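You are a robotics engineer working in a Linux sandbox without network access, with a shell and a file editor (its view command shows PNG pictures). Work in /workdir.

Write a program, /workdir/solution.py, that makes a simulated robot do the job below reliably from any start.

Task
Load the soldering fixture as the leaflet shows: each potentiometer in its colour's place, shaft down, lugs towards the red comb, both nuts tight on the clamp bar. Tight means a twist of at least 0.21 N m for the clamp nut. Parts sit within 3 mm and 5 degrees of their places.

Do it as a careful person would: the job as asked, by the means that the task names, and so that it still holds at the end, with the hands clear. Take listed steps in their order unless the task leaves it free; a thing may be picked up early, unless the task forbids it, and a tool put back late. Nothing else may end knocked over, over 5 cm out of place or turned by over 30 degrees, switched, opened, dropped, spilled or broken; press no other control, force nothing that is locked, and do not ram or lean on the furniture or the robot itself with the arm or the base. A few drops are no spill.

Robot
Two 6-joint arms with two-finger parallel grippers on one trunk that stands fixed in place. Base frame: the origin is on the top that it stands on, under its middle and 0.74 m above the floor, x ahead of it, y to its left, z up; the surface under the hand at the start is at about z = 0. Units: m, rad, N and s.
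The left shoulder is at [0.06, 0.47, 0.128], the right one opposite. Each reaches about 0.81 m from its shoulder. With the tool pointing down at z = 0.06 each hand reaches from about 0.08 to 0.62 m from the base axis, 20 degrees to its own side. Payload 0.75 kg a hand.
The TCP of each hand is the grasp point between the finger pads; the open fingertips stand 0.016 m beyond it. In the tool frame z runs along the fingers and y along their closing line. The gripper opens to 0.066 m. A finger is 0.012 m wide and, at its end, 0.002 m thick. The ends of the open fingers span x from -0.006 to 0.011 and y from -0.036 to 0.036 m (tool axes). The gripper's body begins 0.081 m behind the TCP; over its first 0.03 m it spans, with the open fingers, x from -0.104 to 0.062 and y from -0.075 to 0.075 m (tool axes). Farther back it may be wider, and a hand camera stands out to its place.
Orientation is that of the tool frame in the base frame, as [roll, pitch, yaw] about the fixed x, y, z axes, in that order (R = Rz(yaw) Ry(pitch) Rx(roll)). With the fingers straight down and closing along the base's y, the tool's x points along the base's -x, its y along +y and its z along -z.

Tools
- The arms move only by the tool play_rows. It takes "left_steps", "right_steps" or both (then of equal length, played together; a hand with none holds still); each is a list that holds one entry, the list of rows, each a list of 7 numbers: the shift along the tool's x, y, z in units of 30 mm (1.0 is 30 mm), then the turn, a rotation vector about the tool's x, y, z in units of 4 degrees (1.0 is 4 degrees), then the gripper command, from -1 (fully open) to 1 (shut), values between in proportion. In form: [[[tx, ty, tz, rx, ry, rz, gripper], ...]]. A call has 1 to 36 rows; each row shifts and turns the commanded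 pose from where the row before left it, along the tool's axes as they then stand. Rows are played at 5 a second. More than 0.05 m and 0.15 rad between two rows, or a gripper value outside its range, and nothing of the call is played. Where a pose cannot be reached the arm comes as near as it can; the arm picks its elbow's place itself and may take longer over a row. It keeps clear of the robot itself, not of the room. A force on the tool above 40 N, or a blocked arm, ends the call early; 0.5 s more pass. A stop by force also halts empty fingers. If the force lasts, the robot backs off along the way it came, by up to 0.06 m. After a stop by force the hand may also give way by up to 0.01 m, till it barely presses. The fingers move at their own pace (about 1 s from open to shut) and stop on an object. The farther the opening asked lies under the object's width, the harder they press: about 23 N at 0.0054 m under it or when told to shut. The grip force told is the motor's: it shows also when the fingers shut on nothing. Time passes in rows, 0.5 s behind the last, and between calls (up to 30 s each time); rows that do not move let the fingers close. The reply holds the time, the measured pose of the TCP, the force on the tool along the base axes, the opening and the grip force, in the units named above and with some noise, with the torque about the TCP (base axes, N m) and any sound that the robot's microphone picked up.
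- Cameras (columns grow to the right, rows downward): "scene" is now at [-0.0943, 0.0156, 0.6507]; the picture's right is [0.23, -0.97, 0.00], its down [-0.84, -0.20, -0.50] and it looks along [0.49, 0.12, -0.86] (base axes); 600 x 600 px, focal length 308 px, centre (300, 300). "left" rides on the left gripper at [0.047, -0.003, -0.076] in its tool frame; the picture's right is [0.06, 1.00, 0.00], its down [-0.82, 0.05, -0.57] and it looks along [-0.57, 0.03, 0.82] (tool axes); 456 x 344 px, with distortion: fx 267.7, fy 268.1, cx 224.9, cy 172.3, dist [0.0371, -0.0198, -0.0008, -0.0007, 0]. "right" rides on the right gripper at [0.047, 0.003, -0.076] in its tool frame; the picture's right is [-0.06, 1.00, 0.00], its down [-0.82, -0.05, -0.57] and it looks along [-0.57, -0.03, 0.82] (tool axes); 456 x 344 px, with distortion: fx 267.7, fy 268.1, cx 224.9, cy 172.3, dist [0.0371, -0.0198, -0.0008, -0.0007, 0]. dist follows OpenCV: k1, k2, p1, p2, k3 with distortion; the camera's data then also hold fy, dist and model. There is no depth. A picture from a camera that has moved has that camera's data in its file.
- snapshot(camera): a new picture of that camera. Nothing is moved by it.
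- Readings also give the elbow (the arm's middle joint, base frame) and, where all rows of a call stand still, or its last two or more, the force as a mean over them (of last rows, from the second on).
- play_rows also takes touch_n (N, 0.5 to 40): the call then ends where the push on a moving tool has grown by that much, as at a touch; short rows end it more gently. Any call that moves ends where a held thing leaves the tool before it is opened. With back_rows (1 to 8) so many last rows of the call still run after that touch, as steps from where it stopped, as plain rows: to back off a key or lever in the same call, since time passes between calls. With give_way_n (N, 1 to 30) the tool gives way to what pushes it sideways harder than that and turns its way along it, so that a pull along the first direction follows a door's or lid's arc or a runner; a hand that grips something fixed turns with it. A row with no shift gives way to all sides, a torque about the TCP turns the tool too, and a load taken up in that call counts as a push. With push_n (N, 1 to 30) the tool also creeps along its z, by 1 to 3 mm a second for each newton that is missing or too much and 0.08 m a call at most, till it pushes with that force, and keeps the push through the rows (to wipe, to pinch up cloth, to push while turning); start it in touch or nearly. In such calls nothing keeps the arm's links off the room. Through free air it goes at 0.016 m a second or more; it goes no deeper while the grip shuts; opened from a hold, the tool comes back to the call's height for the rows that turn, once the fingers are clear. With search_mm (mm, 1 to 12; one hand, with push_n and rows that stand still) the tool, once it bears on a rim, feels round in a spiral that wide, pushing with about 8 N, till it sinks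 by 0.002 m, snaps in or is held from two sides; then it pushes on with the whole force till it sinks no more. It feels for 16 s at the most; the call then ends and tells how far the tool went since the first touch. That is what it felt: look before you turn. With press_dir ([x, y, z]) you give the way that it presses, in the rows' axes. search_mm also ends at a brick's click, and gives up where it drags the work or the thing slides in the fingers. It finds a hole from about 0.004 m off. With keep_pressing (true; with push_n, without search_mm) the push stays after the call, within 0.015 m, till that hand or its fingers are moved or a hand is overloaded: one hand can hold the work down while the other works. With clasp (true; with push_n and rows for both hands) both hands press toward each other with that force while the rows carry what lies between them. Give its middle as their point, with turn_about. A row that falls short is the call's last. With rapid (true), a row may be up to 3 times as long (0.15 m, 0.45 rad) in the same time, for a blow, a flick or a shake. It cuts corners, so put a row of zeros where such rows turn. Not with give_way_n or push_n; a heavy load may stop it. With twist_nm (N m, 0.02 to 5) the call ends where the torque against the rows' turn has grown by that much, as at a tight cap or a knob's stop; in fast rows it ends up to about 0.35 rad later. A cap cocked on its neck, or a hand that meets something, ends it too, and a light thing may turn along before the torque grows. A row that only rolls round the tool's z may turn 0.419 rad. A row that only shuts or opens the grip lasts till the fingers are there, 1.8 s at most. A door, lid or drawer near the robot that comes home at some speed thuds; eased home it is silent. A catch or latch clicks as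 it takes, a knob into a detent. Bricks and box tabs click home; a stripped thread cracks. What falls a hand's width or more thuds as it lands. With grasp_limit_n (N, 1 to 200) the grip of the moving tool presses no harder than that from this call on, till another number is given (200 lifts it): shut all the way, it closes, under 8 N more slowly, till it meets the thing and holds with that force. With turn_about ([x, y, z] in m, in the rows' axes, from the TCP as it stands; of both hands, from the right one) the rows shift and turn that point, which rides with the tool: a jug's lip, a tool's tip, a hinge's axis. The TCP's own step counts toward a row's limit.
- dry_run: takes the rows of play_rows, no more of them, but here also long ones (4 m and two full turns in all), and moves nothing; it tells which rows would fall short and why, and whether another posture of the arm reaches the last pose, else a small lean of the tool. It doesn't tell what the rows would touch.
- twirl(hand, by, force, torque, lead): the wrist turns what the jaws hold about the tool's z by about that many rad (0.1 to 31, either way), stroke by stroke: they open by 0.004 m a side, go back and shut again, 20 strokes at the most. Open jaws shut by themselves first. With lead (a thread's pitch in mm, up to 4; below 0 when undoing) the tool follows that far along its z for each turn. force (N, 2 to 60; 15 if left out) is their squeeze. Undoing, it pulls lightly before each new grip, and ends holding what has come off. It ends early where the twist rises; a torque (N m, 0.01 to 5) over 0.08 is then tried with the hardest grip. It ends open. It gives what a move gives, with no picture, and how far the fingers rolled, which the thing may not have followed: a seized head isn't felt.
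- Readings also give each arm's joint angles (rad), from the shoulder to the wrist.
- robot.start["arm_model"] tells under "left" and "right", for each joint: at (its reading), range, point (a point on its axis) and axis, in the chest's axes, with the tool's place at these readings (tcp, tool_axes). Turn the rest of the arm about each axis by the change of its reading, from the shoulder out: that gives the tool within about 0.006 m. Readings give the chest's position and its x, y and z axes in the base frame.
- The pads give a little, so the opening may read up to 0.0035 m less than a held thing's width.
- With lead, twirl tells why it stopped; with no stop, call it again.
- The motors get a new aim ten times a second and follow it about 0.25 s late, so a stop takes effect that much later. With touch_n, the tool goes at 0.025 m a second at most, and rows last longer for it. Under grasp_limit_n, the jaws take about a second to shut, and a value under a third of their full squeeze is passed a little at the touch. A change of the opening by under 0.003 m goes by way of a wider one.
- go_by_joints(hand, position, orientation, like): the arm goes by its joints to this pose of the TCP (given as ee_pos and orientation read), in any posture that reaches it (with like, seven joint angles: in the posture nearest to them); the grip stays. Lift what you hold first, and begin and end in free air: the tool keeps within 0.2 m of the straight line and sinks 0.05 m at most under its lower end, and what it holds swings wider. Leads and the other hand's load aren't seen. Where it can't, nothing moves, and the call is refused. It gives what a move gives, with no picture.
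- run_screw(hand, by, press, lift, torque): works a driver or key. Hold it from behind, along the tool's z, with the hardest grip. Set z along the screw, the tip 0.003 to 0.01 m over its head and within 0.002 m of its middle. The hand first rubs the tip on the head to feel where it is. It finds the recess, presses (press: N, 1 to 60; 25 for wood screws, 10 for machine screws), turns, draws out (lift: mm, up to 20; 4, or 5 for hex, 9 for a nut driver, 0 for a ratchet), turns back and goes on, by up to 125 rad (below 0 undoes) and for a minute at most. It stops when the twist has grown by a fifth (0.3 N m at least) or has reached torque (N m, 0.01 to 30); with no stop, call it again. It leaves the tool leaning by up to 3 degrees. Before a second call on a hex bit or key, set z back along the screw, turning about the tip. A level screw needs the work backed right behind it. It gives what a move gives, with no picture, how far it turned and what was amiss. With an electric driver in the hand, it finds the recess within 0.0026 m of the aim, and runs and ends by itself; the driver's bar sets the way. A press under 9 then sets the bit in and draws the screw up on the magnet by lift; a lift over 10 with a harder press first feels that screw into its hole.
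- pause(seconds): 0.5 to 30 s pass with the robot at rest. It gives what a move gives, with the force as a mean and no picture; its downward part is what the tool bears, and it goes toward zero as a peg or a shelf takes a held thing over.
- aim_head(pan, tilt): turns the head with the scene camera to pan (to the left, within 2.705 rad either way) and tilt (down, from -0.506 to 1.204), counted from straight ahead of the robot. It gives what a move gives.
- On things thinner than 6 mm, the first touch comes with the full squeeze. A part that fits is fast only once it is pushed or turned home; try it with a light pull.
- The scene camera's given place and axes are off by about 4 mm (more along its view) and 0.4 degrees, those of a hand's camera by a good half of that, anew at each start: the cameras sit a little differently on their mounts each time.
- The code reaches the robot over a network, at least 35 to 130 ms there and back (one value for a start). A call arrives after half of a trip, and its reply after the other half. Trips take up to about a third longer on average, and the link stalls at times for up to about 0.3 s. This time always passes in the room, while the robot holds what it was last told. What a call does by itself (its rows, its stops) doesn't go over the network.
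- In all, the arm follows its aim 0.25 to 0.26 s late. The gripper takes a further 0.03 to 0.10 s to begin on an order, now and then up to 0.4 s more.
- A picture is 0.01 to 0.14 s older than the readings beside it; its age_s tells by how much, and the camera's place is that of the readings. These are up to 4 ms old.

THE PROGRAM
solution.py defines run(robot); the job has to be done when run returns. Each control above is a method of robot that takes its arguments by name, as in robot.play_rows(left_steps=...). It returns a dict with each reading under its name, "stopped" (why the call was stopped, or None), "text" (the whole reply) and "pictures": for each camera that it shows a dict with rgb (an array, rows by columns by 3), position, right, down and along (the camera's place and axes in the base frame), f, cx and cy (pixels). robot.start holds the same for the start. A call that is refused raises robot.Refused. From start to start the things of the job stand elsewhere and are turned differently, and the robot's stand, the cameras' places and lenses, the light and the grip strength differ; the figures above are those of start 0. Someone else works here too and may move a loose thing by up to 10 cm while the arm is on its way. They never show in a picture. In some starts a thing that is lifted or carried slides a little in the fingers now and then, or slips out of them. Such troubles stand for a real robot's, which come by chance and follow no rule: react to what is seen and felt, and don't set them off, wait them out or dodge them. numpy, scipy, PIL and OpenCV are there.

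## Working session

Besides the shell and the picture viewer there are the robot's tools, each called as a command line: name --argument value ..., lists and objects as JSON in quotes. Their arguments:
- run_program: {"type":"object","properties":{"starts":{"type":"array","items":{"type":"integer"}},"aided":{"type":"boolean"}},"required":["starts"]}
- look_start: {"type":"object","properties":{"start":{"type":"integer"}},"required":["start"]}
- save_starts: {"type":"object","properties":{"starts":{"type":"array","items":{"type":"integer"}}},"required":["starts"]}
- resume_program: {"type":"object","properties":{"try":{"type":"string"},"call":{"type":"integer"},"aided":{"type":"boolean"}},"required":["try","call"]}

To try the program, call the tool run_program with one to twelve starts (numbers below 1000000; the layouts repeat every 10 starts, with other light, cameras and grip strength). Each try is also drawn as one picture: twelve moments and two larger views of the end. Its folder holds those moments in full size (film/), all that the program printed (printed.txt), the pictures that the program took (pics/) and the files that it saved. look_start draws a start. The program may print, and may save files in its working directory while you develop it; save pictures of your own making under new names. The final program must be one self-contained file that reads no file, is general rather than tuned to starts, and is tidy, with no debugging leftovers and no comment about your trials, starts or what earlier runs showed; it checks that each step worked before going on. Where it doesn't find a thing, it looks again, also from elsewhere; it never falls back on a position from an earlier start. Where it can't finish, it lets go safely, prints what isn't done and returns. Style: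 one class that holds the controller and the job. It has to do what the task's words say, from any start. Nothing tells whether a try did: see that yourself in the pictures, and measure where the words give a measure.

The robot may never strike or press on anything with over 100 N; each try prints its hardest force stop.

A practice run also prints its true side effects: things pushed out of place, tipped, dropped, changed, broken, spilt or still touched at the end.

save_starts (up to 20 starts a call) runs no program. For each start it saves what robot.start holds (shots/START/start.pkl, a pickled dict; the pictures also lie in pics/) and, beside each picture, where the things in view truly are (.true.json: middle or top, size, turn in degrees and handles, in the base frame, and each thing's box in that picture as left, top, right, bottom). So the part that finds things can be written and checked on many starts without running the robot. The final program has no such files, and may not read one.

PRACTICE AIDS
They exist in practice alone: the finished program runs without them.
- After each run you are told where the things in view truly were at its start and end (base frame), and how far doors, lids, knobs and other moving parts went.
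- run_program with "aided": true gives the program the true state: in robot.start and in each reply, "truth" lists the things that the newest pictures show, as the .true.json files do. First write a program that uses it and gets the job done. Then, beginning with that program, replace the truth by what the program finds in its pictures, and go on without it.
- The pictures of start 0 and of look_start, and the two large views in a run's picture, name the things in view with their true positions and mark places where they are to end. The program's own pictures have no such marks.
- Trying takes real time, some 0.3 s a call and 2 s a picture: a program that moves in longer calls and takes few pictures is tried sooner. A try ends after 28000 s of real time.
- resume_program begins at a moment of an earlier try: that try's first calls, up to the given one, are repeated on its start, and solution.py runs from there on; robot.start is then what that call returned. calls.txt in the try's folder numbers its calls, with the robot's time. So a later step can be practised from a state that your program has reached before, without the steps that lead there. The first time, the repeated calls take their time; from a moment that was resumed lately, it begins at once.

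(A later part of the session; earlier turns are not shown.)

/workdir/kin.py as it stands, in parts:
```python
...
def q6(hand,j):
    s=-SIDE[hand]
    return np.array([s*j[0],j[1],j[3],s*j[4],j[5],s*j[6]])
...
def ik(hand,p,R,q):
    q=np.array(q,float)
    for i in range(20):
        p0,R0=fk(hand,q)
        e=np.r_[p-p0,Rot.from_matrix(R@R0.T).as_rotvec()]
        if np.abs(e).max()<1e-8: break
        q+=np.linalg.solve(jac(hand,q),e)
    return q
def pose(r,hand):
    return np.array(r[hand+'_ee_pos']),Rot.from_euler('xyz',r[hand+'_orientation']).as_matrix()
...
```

View /workdir/tmp/a.png

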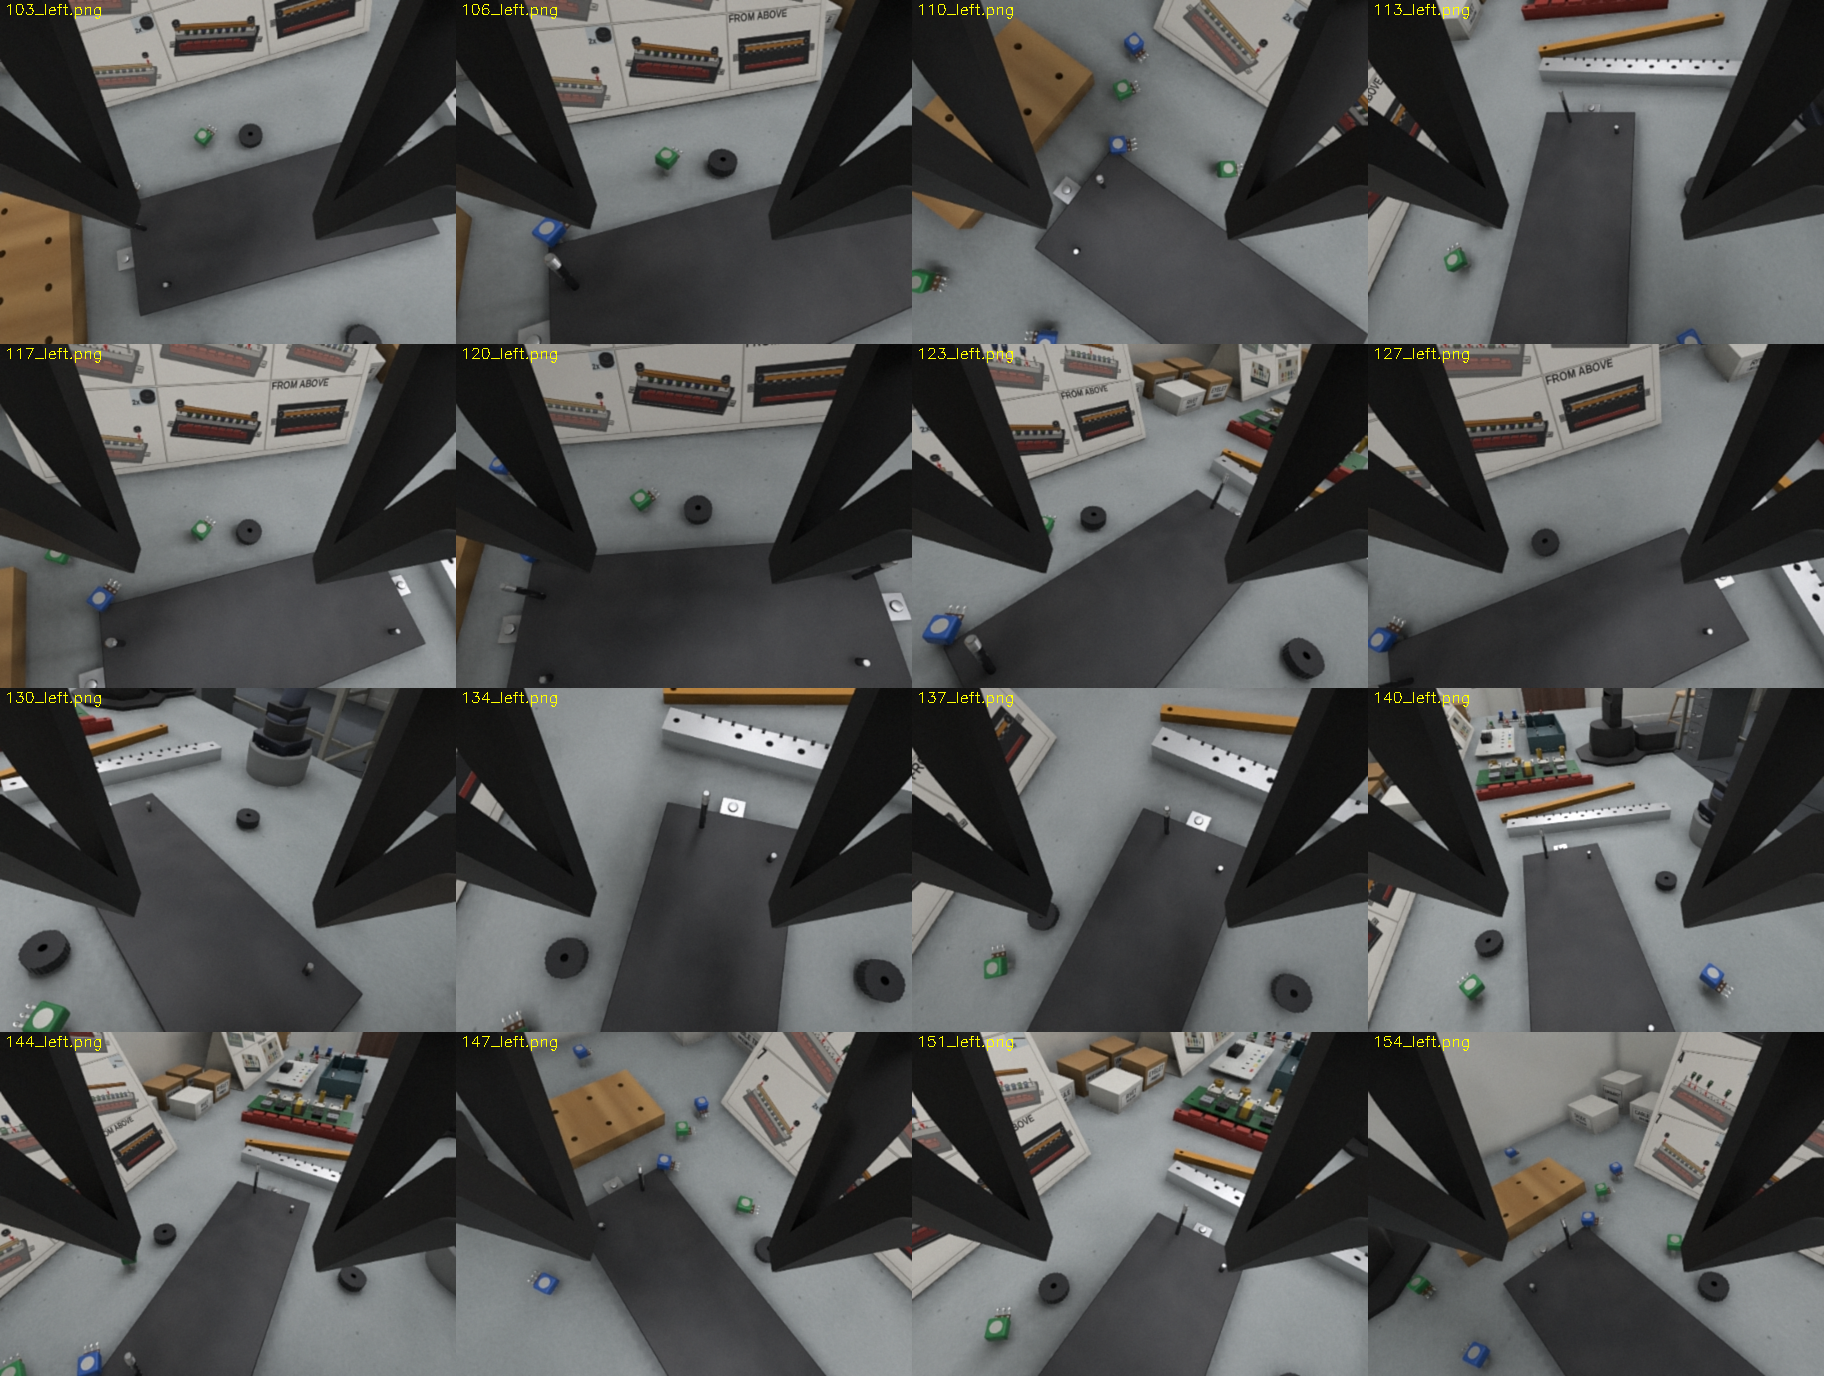

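```bash
cd /workdir; cat > sfm.py <<'EOF'
import pickle,numpy as np,cv2,json,sys
from kin import *
from scipy.optimize import least_squares
from scipy.sparse import lil_matrix
np.set_printoptions(precision=2,suppress=True,linewidth=170)
def cam(p):
    R=np.array([p['right'],p['down'],p['along']]).T
    u,s,v=np.linalg.svd(R);return np.array(p['position'],float),u@v
def K(p): return np.array([[p['f'],0,p['cx']],[0,p.get('fy',p['f']),p['cy']],[0,0,1.]])
def norm(p,uv):
    return cv2.undistortPoints(np.array(uv,float).reshape(-1,1,2),K(p),np.array(p.get('dist',np.zeros(5)),float)).reshape(-1,2)
def discs(rgb):
    f=rgb.astype(np.float32)+2
    r,g,b=f[...,0],f[...,1],f[...,2]
    out=[]
    for name,m in (('blue',(b>1.5*r)&(b>1.25*g)&(b>40)),('green',(g>1.4*r)&(g>1.25*b)&(g>35))):
        cs,h=cv2.findContours(m.astype(np.uint8),cv2.RETR_CCOMP,cv2.CHAIN_APPROX_NONE)
        for c,hh in zip(cs,h[0] if h is not None else []):
            if hh[3]>=0 and cv2.contourArea(c)>15:
                mk=np.zeros(m.shape,np.uint8);cv2.drawContours(mk,[c],0,1,-1);mk=cv2.dilate(mk,np.ones((2+1,3),np.uint8))
                ys,xs=np.nonzero(mk);v=r[ys,xs];lo,hi=np.percentile(v,5),np.percentile(v,90)
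                w=np.clip((v-lo)/(hi-lo)*2-0.5,0,1)
                out.append((name,(w@xs/w.sum(),w@ys/w.sum())))
    return out
if __name__=='__main__':
    run=sys.argv[1];H='left'
    log=pickle.load(open(run+'/log.pkl','rb'))
    V=[]
    for i,(tag,r,k) in enumerate(log):
        if tag=='snap': V.append((r['pictures'][H],log[i-1][1],log[i-2][2]))
    st=int(run.split('start')[1])
    pots=[t for t in json.load(open(f'shots/{st}/pics/000_scene.true.json'))['things'] if 'potentiometer' in t['name']]
    sift=cv2.SIFT_create(contrastThreshold=0.015)
    med=np.max([cv2.cvtColor(v[0]['rgb'],cv2.COLOR_RGB2GRAY) for v in V],0)
    mask=cv2.erode((med>75).astype(np.uint8),np.ones((9,9),np.uint8))
    F=[]
    for p,r,k in V:
        g=cv2.resize(cv2.cvtColor(p['rgb'],cv2.COLOR_RGB2GRAY),None,fx=2,fy=2,interpolation=cv2.INTER_CUBIC)
        kp,de=sift.detectAndCompute(g,cv2.resize(mask,None,fx=2,fy=2))
        uv=(np.array([q.pt for q in kp])-0.25+0.5)/2-0.5
        F.append((norm(p,uv),de))
    par={}
    def find(a):
        while par.setdefault(a,a)!=a: a=par[a]
        return a
    bf=cv2.BFMatcher()
    for i in range(len(V)):
        for j in range(i):
            m=[a for a,b in bf.knnMatch(F[i][1],F[j][1],k=2) if a.distance<0.7*b.distance]
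            if len(m)<15: continue
            a=F[i][0][[x.queryIdx for x in m]];b=F[j][0][[x.trainIdx for x in m]]
            E,inl=cv2.findEssentialMat(a,b,np.eye(3),cv2.RANSAC,0.999,0.7/268)
            if inl is None or inl.sum()<14: continue
            for x,ok in zip(m,inl.ravel()):
                if ok: par[find((i,x.queryIdx))]=find((j,x.trainIdx))
    tr={}
    for a in list(par): tr.setdefault(find(a),[]).append(a)
    tr=[t for t in tr.values() if len(t)>=3 and len({a[0] for a in t})==len(t)]
    C=[cam(v[0]) for v in V]
    def tri(obs):
        A=np.zeros((3,3));b=np.zeros(3)
        for i,n in obs:
            d=C[i][1]@np.r_[n,1];d/=np.linalg.norm(d);M=np.eye(3)-np.outer(d,d);A+=M;b+=M@C[i][0]
        return np.linalg.solve(A,b)
    P=[];O=[]
    for t in tr:
        obs=[(i,F[i][0][k]) for i,k in t];X=tri(obs)
        e=[np.linalg.norm((lambda c:c[:2]/c[2])(C[i][1].T@(X-C[i][0]))-n) if (C[i][1].T@(X-C[i][0]))[2]>0.1 else 9 for i,n in obs]
        if max(e)<0.12:
            for i,n in obs:O.append((i,len(P),*n))
            P.append(X)
    nf=len(P);anch=[]
    for t in pots:
        a=np.radians(t['yaw']);P.append(np.array(t['centre'])+[-0.006*np.sin(a),0.006*np.cos(a),0.016]);anch.append(P[-1].copy())
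    for i,(p,r,k) in enumerate(V):
        for name,uv in discs(p['rgb']):
            n=norm(p,[uv])[0]
            best=min(((np.linalg.norm((lambda c:c[:2]/c[2])(C[i][1].T@(P[nf+j]-C[i][0]))-n),j) for j,t in enumerate(pots) if t['name'].startswith(name)))
            if best[0]<0.13: O.append((i,nf+best[1],*n))
    O=np.array(O);P=np.array(P);print(len(P),'points',len(O),'obs',np.bincount(O[:,0].astype(int)))
    pickle.dump((V,C,P,O,nf,np.array(anch)),open('tmp/sfm.pkl','wb'))
EOF
python3 sfm.py runs/004_start0
cat > sfm2.py <<'EOF'
from sfm import *
V,C,P,O,nf,anch=pickle.load(open('tmp/sfm.pkl','rb'))
n=len(V);ci=O[:,0].astype(int);pi=O[:,1].astype(int)
t=np.array([c[0] for c in C]);R=np.array([c[1] for c in C]);P=P.copy()
for it in range(40):
    c=np.einsum('nji,nj->ni',R[ci],P[pi]-t[ci]);e=(c[:,:2]/c[:,2:]-O[:,2:])*268
    s=max(0.4,20*0.8**it);w=1/(1+(e**2).sum(1)/s**2)/0.3**2*np.where(pi>=nf,3,1)
    D=np.zeros((len(O),2,3));D[:,0,0]=D[:,1,1]=268/c[:,2];D[:,:,2]=-268*c[:,:2]/c[:,2:]**2
    JP=D@R[ci].transpose(0,2,1);Jw=np.cross(JP,(P[pi]-t[ci])[:,None,:]);JC=np.concatenate([-JP,Jw],2)
    N=6*n+3*len(P)
    import scipy.sparse as sp
    rows=np.repeat(np.arange(2*len(O)),9);cols=np.concatenate([ci[:,None]*6+np.arange(6),6*n+pi[:,None]*3+np.arange(3)],1).repeat(2,0).ravel()
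    J=sp.csr_matrix(((np.concatenate([JC,JP],2)*np.sqrt(w)[:,None,None]).ravel(),(rows,cols)),shape=(2*len(O),N))
    Hh=(J.T@J).toarray();g=J.T@(e*np.sqrt(w)[:,None]).ravel()
    for i in range(n):
        ww=np.r_[[1/0.03**2]*3,[1/0.2**2]*3];r0=np.r_[t[i]-C[i][0],Rot.from_matrix(R[i]@C[i][1].T).as_rotvec()]
        Hh[6*i:6*i+6,6*i:6*i+6]+=np.diag(ww);g[6*i:6*i+6]+=ww*r0
    for j in range(len(P)):
        k=6*n+3*j
        if j>=nf: ww=np.array([1/0.0005**2,1/0.0005**2,1/0.0002**2]);Hh[k:k+3,k:k+3]+=np.diag(ww);g[k:k+3]+=ww*(P[j]-anch[j-nf])
        else: Hh[k:k+3,k:k+3]+=np.eye(3)*1e3
    d=-np.linalg.solve(Hh,g)
    for i in range(n): t[i]+=d[6*i:6*i+3];R[i]=Rot.from_rotvec(d[6*i+3:6*i+6]).as_matrix()@R[i]
    P+=d[6*n:].reshape(-1,3)
print('median err',np.median(np.linalg.norm(e,axis=1)),'anch px',np.median(np.linalg.norm(e[pi>=nf],axis=1)));print((P[nf:]-anch)*1e3)
S=np.linalg.inv(Hh)
out=[]
for i in range(n):
    p,Rt=pose(V[i][1],'left');dR=R[i]@C[i][1].T
    tcp=t[i]+dR@(p-C[i][0]);w=Rot.from_matrix(dR).as_rotvec(degrees=True)
    q=ik('left',p,Rt,q6('left',V[i][1]['left_joint angles']));qt=ik('left',tcp,dR@Rt,q)
    sd=np.sqrt(np.diag(S)[6*i:6*i+6])
    print(i,q,'dTCP',(tcp-p)*1e3,'rot',w,'dq deg',np.degrees(qt-q),'sd %.1f'%(sd[:3].max()*1e3))
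    out.append((q,p,Rt,tcp,dR@Rt,S[6*i:6*i+6,6*i:6*i+6],t[i],R[i]))
pickle.dump((out,P),open('tmp/sfm2.pkl','wb'))
EOF
python3 sfm2.py
```

```text
739 points 3140 obs [ 79 136  37  53 149  77 209  91  13  16  19  30 238  96 157  79  11 103  15  50  18  75 107  58 262   8  58 230  79 100  62 208  50 150  17]
median err 0.153813892809141 anch px 0.06295499617813588
[[ 0.    0.    0.  ]
 [ 0.21  0.05  0.02]
 [ 0.    0.    0.  ]
 [-0.32  0.12 -0.01]
 [-0.09  0.19  0.01]
 [ 0.21 -0.32 -0.04]
 [ 0.    0.    0.  ]
 [ 0.08 -0.01  0.02]]
0 [-0.97  0.21  1.32 -0.06  1.92 -0.69] dTCP [-4.14 -9.43  0.56] rot [-3.53  0.77  0.12] dq deg [ 0.02 -0.56  0.34 -2.63 -2.26 -0.02] sd 1.2
1 [-0.89 -0.07  1.94  0.03  1.23 -0.5 ] dTCP [ -4.16 -10.1    3.8 ] rot [-3.33  0.33  0.55] dq deg [-0.27 -0.74  0.17 -2.45 -1.8  -0.11] sd 0.8
2 [-0.54 -0.04  1.77 -0.39  1.57 -1.04] dTCP [ 1.15 -6.34  3.13] rot [-3.26 -1.05  1.15] dq deg [ 0.47 -1.05  0.99 -2.36 -2.42  0.72] sd 1.2
3 [-1.14 -0.05  1.69  0.17  1.59  0.39] dTCP [-9.26 -9.56  0.87] rot [-3.16  1.36 -0.22] dq deg [-0.62 -0.64  0.19 -2.57 -1.81 -0.49] sd 1.0
4 [-0.7   0.09  1.53 -0.18  1.65 -0.34] dTCP [-1.91 -8.55  2.67] rot [-3.53 -0.29  0.47] dq deg [ 0.14 -0.93  0.85 -2.52 -2.41  0.28] sd 0.8
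5 [-0.94  0.29  1.35 -0.06  1.7  -0.84] dTCP [-3.54 -9.4   1.26] rot [-3.51  0.58  0.32] dq deg [ 0.06 -0.66  0.58 -2.54 -2.4   0.12] sd 0.8
6 [-0.85 -0.25  2.06 -0.13  1.18  0.04] dTCP [-4.25 -9.6   6.35] rot [-3.34  0.14  0.71] dq deg [-0.45 -0.96  0.15 -2.35 -1.69 -0.39] sd 0.7
7 [-0.96  0.45  1.01 -0.08  1.89 -0.53] dTCP [-3.42 -9.06  1.84] rot [-3.54  0.79  0.05] dq deg [ 0.14 -0.67  0.59 -2.68 -2.37  0.02] sd 1.2
8 [-0.68  0.05  1.81 -0.14  1.41  1.67] dTCP [-24.26  -1.89  38.46] rot [ 0.62 -3.61  3.09] dq deg [-4.27 -6.55 -0.08  2.18  3.34 -8.34] sd 1.7
9 [-1.06  0.61  0.96  0.12  1.89  0.35] dTCP [-12.26 -10.23   0.09] rot [-2.69 -0.22  0.33] dq deg [-1.3  -1.31  1.69 -1.68 -2.67 -1.99] sd 1.2
10 [-1.12  0.56  0.9   0.13  2.03  0.08] dTCP [-7.23 -9.82 -0.59] rot [-3.    1.22 -0.19] dq deg [-0.35 -0.34  0.06 -2.67 -1.83 -0.71] sd 1.5
11 [-0.61 -0.26  1.9  -0.2   1.43  1.29] dTCP [-5.27 -6.3   5.43] rot [-3.18 -0.85  0.43] dq deg [-0.23 -1.84  1.12 -2.14 -1.87 -0.14] sd 1.5
12 [-0.81 -0.39  2.   -0.08  1.38  0.41] dTCP [-5.97 -9.32  5.61] rot [-3.34  0.09  0.2 ] dq deg [-0.68 -1.07  0.21 -2.24 -1.58 -0.66] sd 0.8
13 [-0.97 -0.02  1.6  -0.09  1.47 -1.83] dTCP [-2.41 -6.83  4.61] rot [-3.42  0.38  0.27] dq deg [ 0.3  -0.92  0.55 -2.29 -2.21  0.3 ] sd 1.1
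14 [-0.91  0.07  1.53 -0.07  1.48  0.19] dTCP [-5.69 -8.81  4.15] rot [-3.42  0.3   0.2 ] dq deg [-0.29 -1.04  0.79 -2.31 -2.31 -0.21] sd 0.8
15 [-1.15  0.25  1.3   0.18  1.82 -1.92] dTCP [-4.64 -7.    0.12] rot [-3.27  1.13 -0.43] dq deg [ 0.08 -0.87  0.65 -2.36 -2.35  0.09] sd 1.1
16 [-0.62  0.23  1.57 -0.25  1.47  1.5 ] dTCP [-75.25   7.47  33.99] rot [-0.05 -6.37  9.32] dq deg [ -8.46 -17.45  14.87   3.16  -6.42 -17.43] sd 1.9
17 [-1.33  0.21  1.37  0.2   1.68 -1.64] dTCP [-7.15 -7.79  0.94] rot [-3.08  1.42 -0.51] dq deg [-0.24 -0.71  0.41 -2.12 -2.35 -0.14] sd 1.0
18 [-0.84  0.05  1.81 -0.07  1.35  1.65] dTCP [-23.26   7.17  16.42] rot [-0.94  0.2   4.58] dq deg [-1.5  -5.16  2.99 -1.13  1.12 -5.9 ] sd 1.5
19 [-0.86 -0.16  2.02 -0.14  1.26 -0.98] dTCP [-2.01 -9.57  4.62] rot [-3.39  0.01  0.81] dq deg [-0.06 -0.77  0.2  -2.39 -2.01  0.08] sd 1.1
20 [-0.93  0.36  1.27 -0.06  1.7   0.41] dTCP [-6.87 -9.26  1.66] rot [-3.46  0.42  0.37] dq deg [-0.32 -1.18  1.34 -2.48 -2.71 -0.3 ] sd 2.0
21 [-0.8   0.23  1.42 -0.26  1.68 -1.42] dTCP [-1.54 -7.52  2.17] rot [-3.5  -0.25  0.67] dq deg [ 0.2  -1.05  1.21 -2.26 -2.8   0.5 ] sd 1.0
22 [-0.98  0.04  1.61 -0.03  1.6  -1.33] dTCP [-3.47 -9.01  2.91] rot [-3.54  0.57  0.2 ] dq deg [ 0.1  -0.72  0.27 -2.45 -2.16  0.18] sd 0.9
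23 [-0.76 -0.02  1.84 -0.18  1.33 -1.61] dTCP [-0.44 -7.03  3.64] rot [-3.26 -0.38  0.82] dq deg [ 0.29 -0.94  0.7  -2.29 -2.23  0.46] sd 0.7
24 [-1.05 -0.26  1.92  0.11  1.3   0.03] dTCP [-8.02 -9.62  4.03] rot [-3.19  0.82 -0.05] dq deg [-0.81 -0.74  0.09 -2.12 -1.67 -0.75] sd 0.8
25 [-1.08  0.05  1.55  0.19  1.44  1.49] dTCP [-27.83  -9.88  33.18] rot [ 1.06 -2.31  1.97] dq deg [-5.89 -0.18 -5.75  3.06  7.45 -6.38] sd 6.2
26 [-0.8  -0.05  1.82 -0.35  1.29 -1.58] dTCP [ 0.39 -6.    5.72] rot [-3.39 -0.36  1.1 ] dq deg [ 0.42 -1.08  0.83 -2.4  -2.36  0.67] sd 0.9
27 [-1.03 -0.31  1.98 -0.03  1.24 -0.2 ] dTCP [-6.61 -9.96  6.04] rot [-3.31  0.56  0.21] dq deg [-0.8  -0.71 -0.04 -1.98 -1.86 -0.77] sd 0.9
28 [-0.95  0.31  1.36 -0.08  1.53 -1.55] dTCP [-4.28 -5.45  3.19] rot [-3.78  0.2  -0.14] dq deg [ 0.2  -1.72  2.03 -2.38 -3.2   0.89] sd 1.3
29 [-1.08 -0.07  1.72  0.13  1.48 -1.69] dTCP [-4.84 -8.05  3.14] rot [-3.3   0.88 -0.07] dq deg [-0.   -0.78  0.14 -2.31 -1.88  0.05] sd 0.9
30 [-0.75  0.22  1.53 -0.22  1.59 -1.25] dTCP [-0.79 -7.48  1.9 ] rot [-3.47 -0.37  0.76] dq deg [ 0.29 -0.98  1.08 -2.36 -2.67  0.58] sd 0.8
31 [-0.95 -0.1   1.85 -0.06  1.24  0.23] dTCP [-5.56 -9.36  5.24] rot [-3.32  0.45  0.41] dq deg [-0.42 -0.86  0.34 -2.31 -1.95 -0.28] sd 0.7
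32 [-1.    0.09  1.66 -0.04  1.44 -1.95] dTCP [-3.79 -7.46  2.38] rot [-3.4   0.38  0.33] dq deg [ 0.05 -1.01  0.87 -2.22 -2.49  0.26] sd 1.0
33 [-0.94 -0.12  1.76 -0.12  1.49 -0.43] dTCP [-4.29 -9.92  4.94] rot [-3.54  0.49  0.36] dq deg [-0.15 -0.7   0.11 -2.5  -2.   -0.06] sd 1.0
34 [-1.15  0.26  1.37  0.2   1.55  0.82] dTCP [-10.04  -8.05   1.26] rot [-2.9   1.15 -0.24] dq deg [-0.64 -0.91  0.77 -2.23 -1.96 -0.63] sd 1.3
```

```bash
cd /workdir; cat > sfm3.py <<'EOF'
from sfm import *
import scipy.sparse as sp
V,C,P,O,nf,anch=pickle.load(open('tmp/sfm.pkl','rb'))
out,P=pickle.load(open('tmp/sfm2.pkl','rb'))
H='left'
good=[i for i in range(len(V)) if i not in (8,9,16,18,25)]
def grav(q):
    p,R,ax,pt=fk(H,q,True)
    ms=[(0.8,(pt[1]+pt[2])/2,1),(0.8,(pt[2]+pt[4])/2,3),(0.9,pt[4]+R[:,2]*0.09+R[:,0]*0.005,5)]
    tau=np.zeros(6)
    for m,c,last in ms:
        for j in range(last+1): tau[j]+=ax[j]@np.cross(c-pt[j],[0,0,-9.81*m])
    return tau
Q=[o[0] for o in out];G=[grav(q) for q in Q]
QC=[ik(H,np.array(v[2]['p']),v[2]['R'],q) for v,q in zip(V,Q)]
def model(x,i,use):
    q=Q[i]+x[:6]
    if 'g' in use: q=q+x[12:18]*G[i]*0.01
    if 'e' in use: q=q+x[18:24]*(Q[i]-QC[i])*10
    if 'b' in use: q=q+x[24:30]*np.sign(Q[i]-Q[i-1])
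    p,R=fk(H,q)
    pr,Rr=out[i][1],out[i][2]
    mt=Rr.T@(C[i][0]-pr);mR=Rr.T@C[i][1]
    t=p+R@(mt+x[6:9]);Rc=R@Rot.from_rotvec(x[9:12]).as_matrix()@mR
    if 'w' in use:
        W=Rot.from_rotvec(x[33:36]).as_matrix();t=W@t+x[30:33];Rc=W@Rc
    return t,Rc
def res(x,use,raw=False):
    r=[]
    for i in good:
        t,R=model(x,i,use)
        d=np.r_[t-out[i][6],Rot.from_matrix(R@out[i][7].T).as_rotvec()]
        r.append(d if raw else d/np.r_[[0.0005]*3,[0.0015]*3])
    if raw: return np.array(r)
    return np.r_[np.concatenate(r),x/np.r_[[0.05]*6,[0.003]*3,[0.005]*3,[1]*12,[0.01]*6,[0.003]*3,[0.005]*3]]
for use in ['','w','g','gw','ge','gb','gbw','gebw']:
    s=least_squares(res,np.zeros(36),args=(use,),loss='soft_l1');x=s.x
    d=res(x,use,True)
    print(use,'cost %.1f'%s.cost,'rms mm',d[:,:3].std(0)*1e3,'deg',np.degrees(d[:,3:].std(0)))
    print('   off',np.degrees(x[:6]),'mount',x[6:9]*1e3,np.degrees(x[9:12]),'\n   g',x[12:18],'e',x[18:24]*10,'b',np.degrees(x[24:30]),'w',x[30:33]*1e3,np.degrees(x[33:36]))
print(np.array(G)[:10])
EOF
python3 sfm3.py
```

```text
 cost 173.6 rms mm [0.67 1.37 1.35] deg [0.11 0.13 0.14]
   off [-0.16 -1.09  0.99 -2.28 -2.39 -0.06] mount [-1.86 -1.7  -1.13] [0.17 0.06 0.03] 
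   g [0. 0. 0. 0. 0. 0.] e [0. 0. 0. 0. 0. 0.] b [0. 0. 0. 0. 0. 0.] w [0. 0. 0.] [0. 0. 0.]
w cost 67.7 rms mm [0.62 0.66 0.38] deg [0.09 0.1  0.11]
   off [ 0.25  0.13 -0.57 -1.98 -1.93  0.59] mount [-1.87 -1.56 -1.58] [0.16 0.03 0.02] 
   g [ 0.  0.  0.  0. -0. -0.] e [-0. -0. -0.  0. -0. -0.] b [ 0. -0. -0.  0. -0.  0.] w [-6.57  0.63  0.97] [-0.24  0.21  0.32]
g cost 144.3 rms mm [0.7  1.43 0.63] deg [0.14 0.12 0.13]
   off [-0.15 -1.62  3.28 -2.27 -2.16 -0.08] mount [-1.88 -1.72 -0.25] [0.19 0.11 0.02] 
   g [-0.    0.16 -1.13  0.76  1.58 -0.07] e [0. 0. 0. 0. 0. 0.] b [0. 0. 0. 0. 0. 0.] w [0. 0. 0.] [0. 0. 0.]
gw cost 67.1 rms mm [0.62 0.66 0.39] deg [0.08 0.1  0.11]
   off [ 0.25  0.09 -0.03 -1.98 -1.92  0.59] mount [-1.87 -1.56 -1.85] [0.16 0.03 0.02] 
   g [-0.   -0.   -0.24 -0.12 -0.1  -0.11] e [ 0. -0.  0.  0.  0. -0.] b [ 0. -0.  0.  0. -0.  0.] w [-6.48  0.6   0.4 ] [-0.21  0.21  0.31]
ge cost 137.6 rms mm [0.69 1.4  0.54] deg [0.14 0.11 0.13]
   off [-0.15 -1.56  2.83 -2.29 -2.24 -0.07] mount [-1.88 -1.69 -0.34] [0.17 0.11 0.02] 
   g [-0.    0.14 -0.93  0.77  0.97 -0.03] e [-0.01  0.01  0.14 -0.01  0.3  -0.01] b [0. 0. 0. 0. 0. 0.] w [0. 0. 0.] [0. 0. 0.]
gb cost 136.6 rms mm [0.68 1.37 0.6 ] deg [0.13 0.12 0.14]
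   off [-0.14 -1.5   2.52 -2.27 -2.23 -0.07] mount [-1.83 -1.74 -0.52] [0.18 0.12 0.02] 
   g [-0.    0.12 -0.75  0.72  0.85  0.  ] e [ 0.  0. -0. -0. -0.  0.] b [ 0.01 -0.01 -0.11  0.   -0.12 -0.02] w [0. 0. 0.] [0. 0. 0.]
gbw cost 64.3 rms mm [0.59 0.65 0.35] deg [0.08 0.1  0.1 ]
   off [ 0.25  0.07 -0.28 -1.98 -1.96  0.58] mount [-1.83 -1.53 -2.25] [0.16 0.03 0.02] 
   g [ 0.   -0.01 -0.07 -0.04 -0.37 -0.1 ] e [ 0. -0. -0. -0.  0.  0.] b [-0.01 -0.02 -0.07  0.   -0.06  0.  ] w [-6.33  0.22  0.35] [-0.25  0.2   0.3 ]
gebw cost 63.4 rms mm [0.6  0.64 0.34] deg [0.08 0.1  0.1 ]
   off [ 0.27  0.01 -0.35 -1.99 -1.96  0.6 ] mount [-1.84 -1.53 -2.3 ] [0.15 0.03 0.02] 
   g [-0.   -0.01 -0.04 -0.01 -0.44 -0.1 ] e [0.01 0.02 0.05 0.03 0.09 0.  ] b [-0.01 -0.01 -0.05  0.01 -0.05  0.  ] w [-6.33  0.11  0.11] [-0.24  0.2   0.3 ]
[[ 0.    6.06  3.55  0.07 -0.28 -0.01]
 [ 0.    4.46  3.64  0.   -0.01 -0.  ]
 [ 0.    4.64  3.64  0.33 -0.15  0.  ]
 [ 0.    4.63  3.7  -0.15 -0.12 -0.01]
 [ 0.    5.44  3.68  0.16 -0.14  0.01]
 [ 0.    6.6   3.63  0.08 -0.19 -0.  ]
 [ 0.    3.46  3.8   0.09  0.08  0.01]
 [ 0.    7.38  3.6   0.08 -0.2  -0.  ]
 [ 0.    5.13  3.57  0.06 -0.1   0.01]
 [ 0.    8.08  3.53 -0.1  -0.29 -0.  ]]
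```

```bash
cd /workdir; cat > geo1.py <<'EOF'
from sfm import *
V,C,P,O,nf,anch=pickle.load(open('tmp/sfm.pkl','rb'))
out,P=pickle.load(open('tmp/sfm2.pkl','rb'))
good=[i for i in range(len(V)) if i not in (8,9,16,18,25)]
med=np.max([cv2.cvtColor(v[0]['rgb'],cv2.COLOR_RGB2GRAY) for v in V],0)
mask=cv2.erode((med>75).astype(np.uint8),np.ones((7,7),np.uint8))
def proj(i,X):
    p=V[i][0];c=(X-out[i][6])@out[i][7]
    uv=cv2.projectPoints(c.reshape(-1,3),np.zeros(3),np.zeros(3),K(p),p['dist'])[0].reshape(X.shape[:-1]+(2,))
    uv[(c[...,2]<0.02)|(np.abs(c[...,0]/c[...,2])>1)|(np.abs(c[...,1]/c[...,2])>0.8)]=-10
    return uv.astype(np.float32)
def ortho(X,idx=good):
    S=[]
    for i in idx:
        uv=proj(i,X);im=cv2.remap(V[i][0]['rgb'],uv,None,cv2.INTER_CUBIC).astype(np.float32);m=cv2.remap(mask,uv,None,cv2.INTER_NEAREST)
        im[m==0]=np.nan;S.append(im)
    return np.nan_to_num(np.nanmedian(S,0)).clip(0,255).astype(np.uint8)[...,::-1]
if __name__=='__main__':
    import warnings;warnings.simplefilter('ignore')
    ys=np.arange(0.34,-0.06,-0.0005);xs=np.arange(0.36,0.18,-0.0005)
    ims=[]
    for z in (0.008,0.010,0.012):
        X=np.stack(np.broadcast_arrays(xs[:,None],ys[None,:],z),-1)
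        ims.append(ortho(X))
    cv2.imwrite('tmp/a.png',np.vstack(ims))
EOF
python3 geo1.py
```

```text
(no output)
```

View /workdir/tmp/a.png

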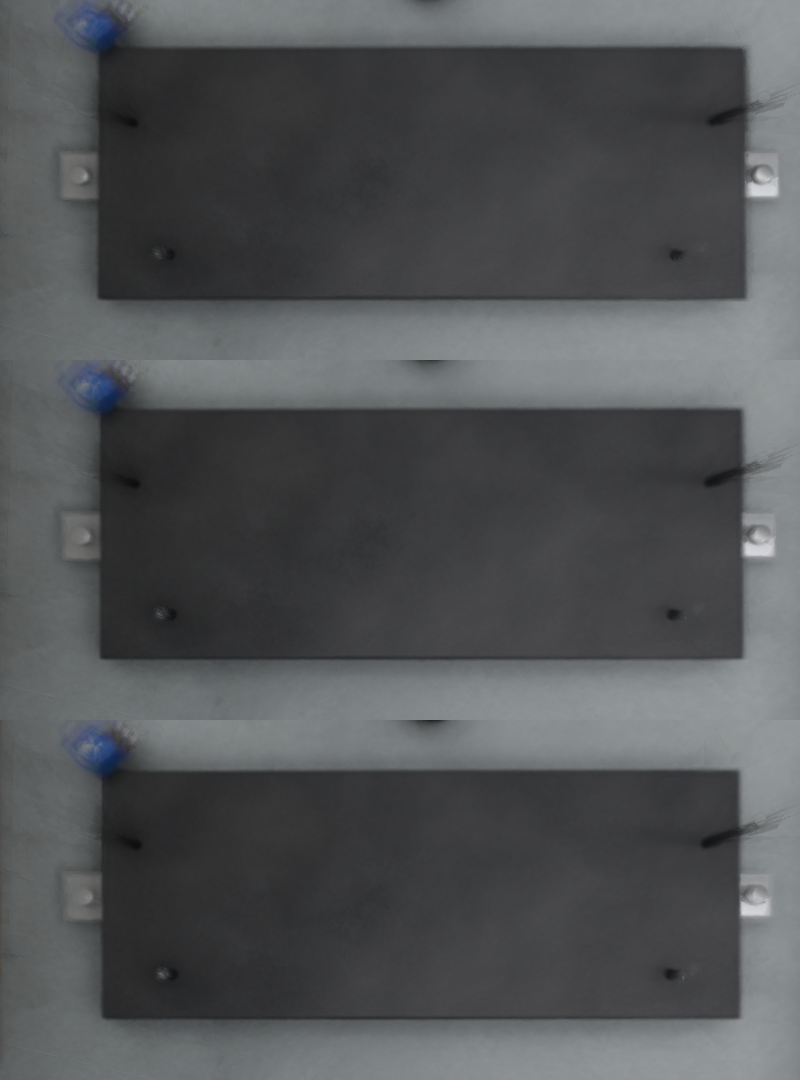

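```bash
cd /workdir; d=runs/003_start0/pics; python3 - <<'EOF'
import cv2,glob,numpy as np
fs=sorted(glob.glob('runs/003_start0/pics/*_right.png'))[-6:]
ims=[(255*(cv2.imread(f)/255.)**0.55).astype(np.uint8) for f in fs]
a=np.vstack([np.hstack(ims[:3]),np.hstack(ims[3:])])
cv2.imwrite('tmp/a.png',cv2.resize(a,None,fx=1.3,fy=1.3,interpolation=cv2.INTER_CUBIC))
EOF
```

```text
(no output)
```

View /workdir/tmp/a.png

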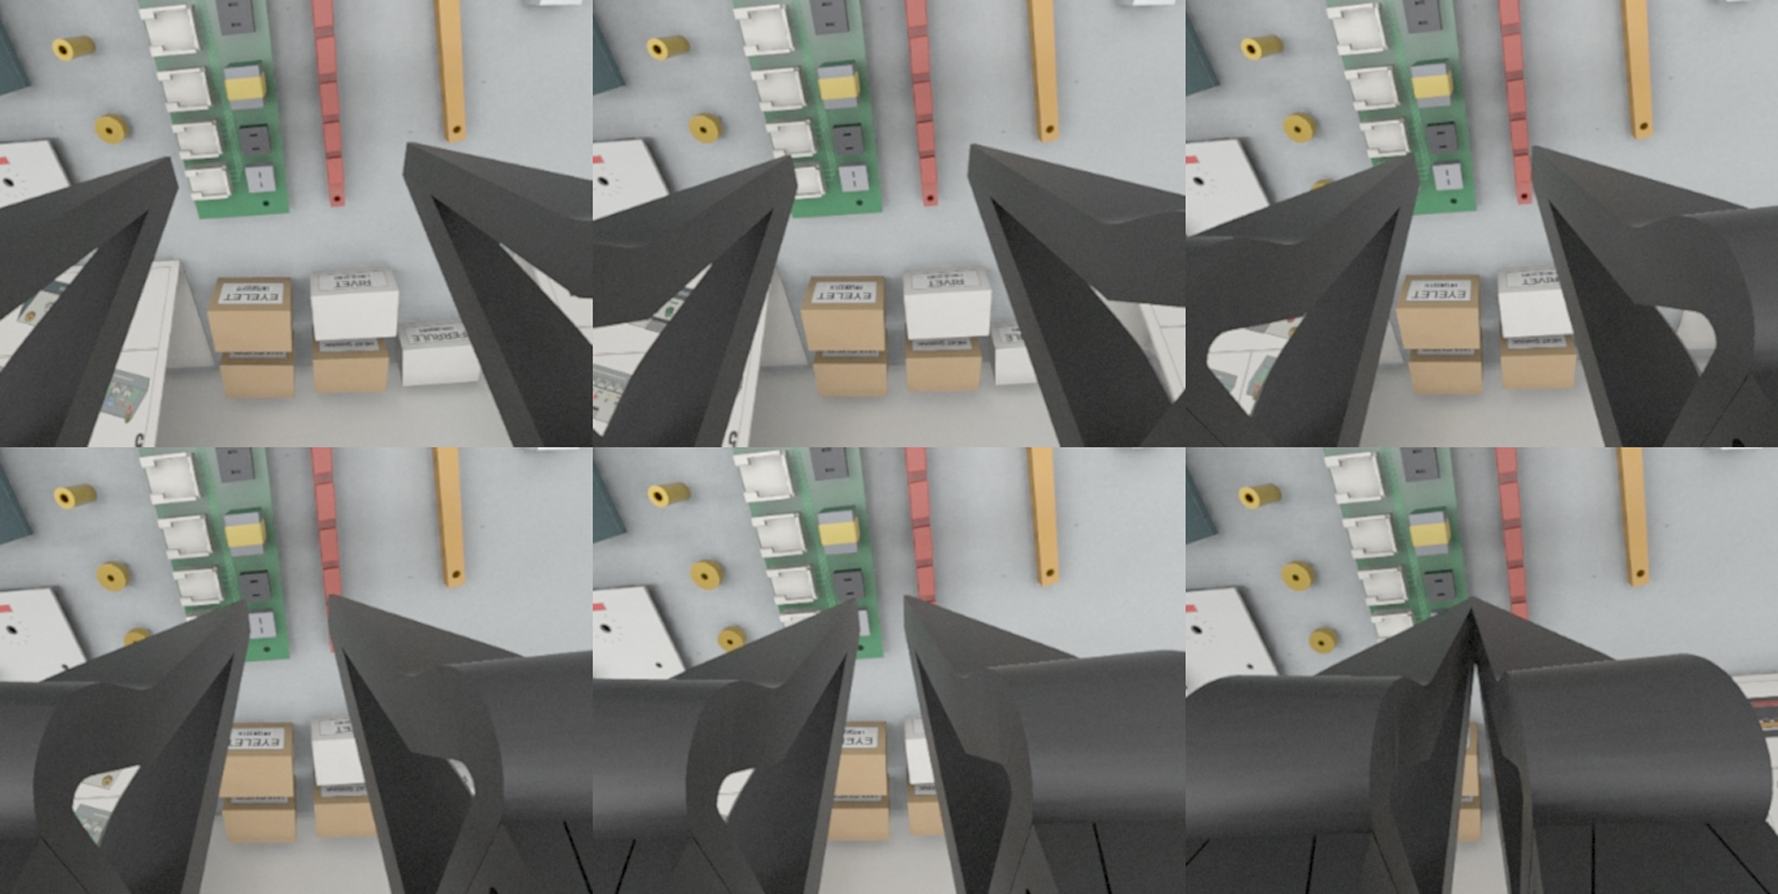

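View /workdir/runs/003_start0/film.png

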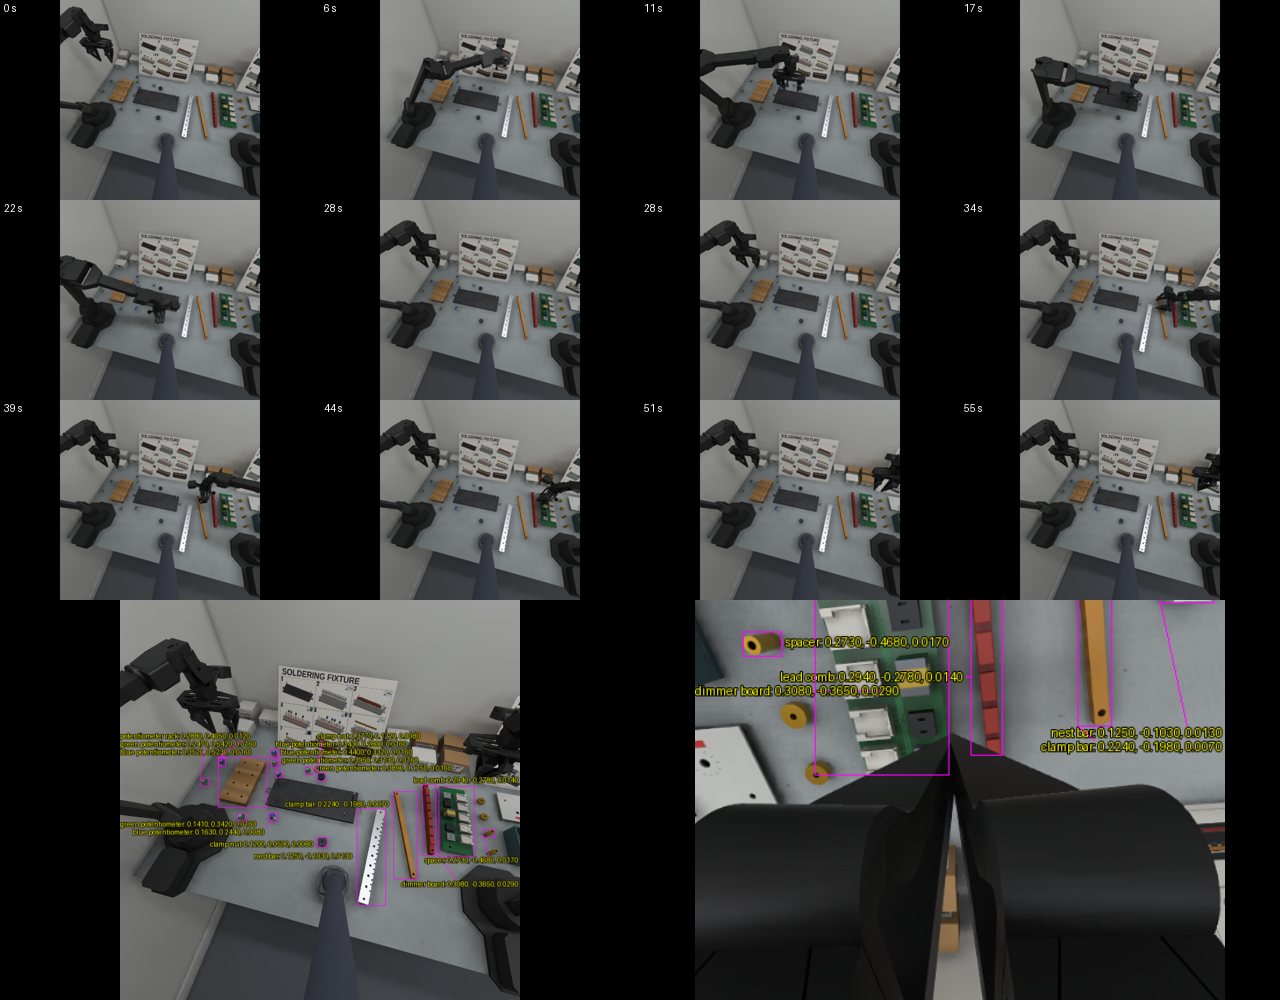

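```bash
cd /workdir; cat > fing.py <<'EOF'
from sfm import *
from scipy.ndimage import map_coordinates
def line(g,a,b,W=14):
    a=np.array(a,float);b=np.array(b,float)
    for W in (W,4):
        t=(b-a)/np.linalg.norm(b-a);n=np.array([-t[1],t[0]]);S=np.linspace(0,1,40)[:,None]*(b-a)+a
        o=np.arange(-W,W+.1,.25);P=S[:,None]+o[None,:,None]*n
        pr=map_coordinates(g,[P[...,1],P[...,0]],order=3,mode='nearest')
        d=np.abs(pr[:,4:]-pr[:,:-4]);k=d.argmax(1);pts=S+(o[k+2])[:,None]*n
        v=cv2.fitLine(pts.astype(np.float32),cv2.DIST_WELSCH,0.5,0.01,0.01).ravel()
        a,b=[v[2:]+v[:2]*((x-v[2:])@v[:2]) for x in (a,b)]
    return a,b
def plane(p,r,H,a,b):
    t,R=cam(p);pp,Rt=pose(r,H);t=Rt.T@(t-pp);R=Rt.T@R
    n=norm(p,[a,b]);N=R@np.cross(np.r_[n[0],1],np.r_[n[1],1]);N/=np.linalg.norm(N)
    return t,N
def corner(p,r,H,l1,l2):
    t,N1=plane(p,r,H,*l1);t,N2=plane(p,r,H,*l2);d=np.cross(N1,N2);return t,d/d[2]
L={'left':[((20,141),(125,107)),((134.5,110),(136,128)),((132,140),(62,335)),((335,123),(440,168)),((319,120),(315,136)),((317,148),(378,335))]}
if __name__=='__main__':
  for H in ('left','right'):
    A=[]
    for i in range(10):
        r=pickle.load(open(f'shots/{i}/start.pkl','rb'));p=r['pictures'][H]
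        g=cv2.GaussianBlur(np.minimum(cv2.cvtColor(p['rgb'],cv2.COLOR_RGB2GRAY),100).astype(float),(0,0),0.7)
        m=(g<70).astype(np.uint8);n,lab=cv2.connectedComponents(cv2.morphologyEx(m,cv2.MORPH_OPEN,np.ones((3,3))))
        row=[]
        for s,seed in ((-1,(300,50)),(1,(300,406))):
            ys,xs=np.nonzero(lab==lab[seed]);k=(s*xs*1.0+ys*1.2).argmin();a=np.array([xs[k],ys[k]],float)
            sel=(np.abs(ys-a[1]-22)<12);k=(s*xs[sel]).argmin();b=np.array([xs[sel][k],ys[sel][k]],float)
            roll=-0.06*s*(1 if H=='left' else -1)
            l1=line(g,a+[s*8,3],a+[s*60,60*(0.38-roll)],8);l2=line(g,a+[0,4],b+[0,-5],4);l3=line(g,b+[s*3,10],b+[s*(0.4+roll)*80,80],8)
            row+=[corner(p,r,H,l1,l2),corner(p,r,H,l2,l3)]
        out=[]
        for k in (0,1):
            (t,d1),(t,d2)=row[k],row[k+2];z=0.066/(d2[1]-d1[1]);out+=list((t+(d1+d2)/2*z)*1e3)
        print(H,i,np.array(out),t*1e3);A.append(out)
    print(np.median(A,0),np.std(A,0))
EOF
python3 fing.py; python3 - <<'EOF'
import cv2
a=cv2.imread('/workdir/shots/0/pics/000_left.png')
import numpy as np
a=(255*(a/255.)**0.55).astype(np.uint8)
cv2.imwrite('/workdir/tmp/a.png',np.hstack([cv2.resize(a[90:170,90:160],None,fx=8,fy=8,interpolation=cv2.INTER_CUBIC),cv2.resize(a[100:180,295:365],None,fx=8,fy=8,interpolation=cv2.INTER_CUBIC)]))
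EOF
```

```text
left 0 [ 9.74  2.45 17.23 -0.72  2.49 17.31] [ 46.48  -2.23 -75.47]
left 1 [12.42 -2.05 12.78  2.29 -2.04 12.66] [ 47.82  -3.2  -75.28]
left 2 [ 8.48 -2.71 15.   -1.75 -2.69 14.98] [ 45.8   -3.6  -75.47]
left 3 [11.39 -0.06 16.34  1.62 -0.12 16.3 ] [ 48.03  -3.47 -75.46]
left 4 [10.35 -0.74 14.91  0.19 -0.7  14.97] [ 47.57  -3.42 -75.27]
left 5 [ 9.87  2.11 12.67 -0.18  2.21 12.77] [ 47.83  -2.58 -75.48]
left 6 [ 6.42 -0.51 13.42 -3.62 -0.33 13.27] [ 46.38  -3.86 -75.49]
left 7 [  86.17 -107.01 -263.67   97.19 -104.96 -258.39] [ 46.58  -2.06 -75.58]
left 8 [ 9.76 -0.22 18.33 -0.35  0.2  20.55] [ 48.17  -3.58 -75.28]
left 9 [ 6.01  0.8  16.04 -3.92  0.97 16.43] [ 46.88  -1.71 -75.47]
[ 9.82 -0.36 14.95 -0.27 -0.22 14.97] [23.12 32.11 83.68 29.43 31.53 82.19]
right 0 [-34.53  17.6   71.89 -12.16  23.29  90.06] [ 47.27   3.55 -75.48]
right 1 [ 9.01  1.03 18.09 -1.19  0.96 17.87] [ 47.08   1.65 -75.28]
right 2 [-31.34  19.63  65.98 -43.41  18.9   65.14] [ 46.17   3.54 -75.59]
right 3 [10.41 -1.8  14.06  0.14 -1.83 14.  ] [ 46.88   1.85 -75.58]
right 4 [ 5.22 -2.29 18.23 -5.21 -2.18 17.75] [ 46.69   2.16 -75.58]
right 5 [ 13.25 -11.21  46.    -4.61 -21.31  72.49] [ 47.82   2.32 -75.5 ]
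right 6 [29.61 -5.58 -0.9  24.07 -5.5  -0.93] [ 45.91   3.12 -75.13]
right 7 [23.82  4.83 18.42 14.43  4.71 19.06] [ 47.74   3.61 -75.49]
right 8 [-32.14  16.04  68.74  -1.86  -3.7    8.41] [ 46.78   1.99 -75.58]
right 9 [25.44  4.77  3.12 15.01  0.92 12.82] [ 47.92   3.15 -75.38]
[ 9.71  2.9  18.33 -1.53 -0.45 17.81] [23.78  9.9  26.64 17.54 11.87 30.02]
```

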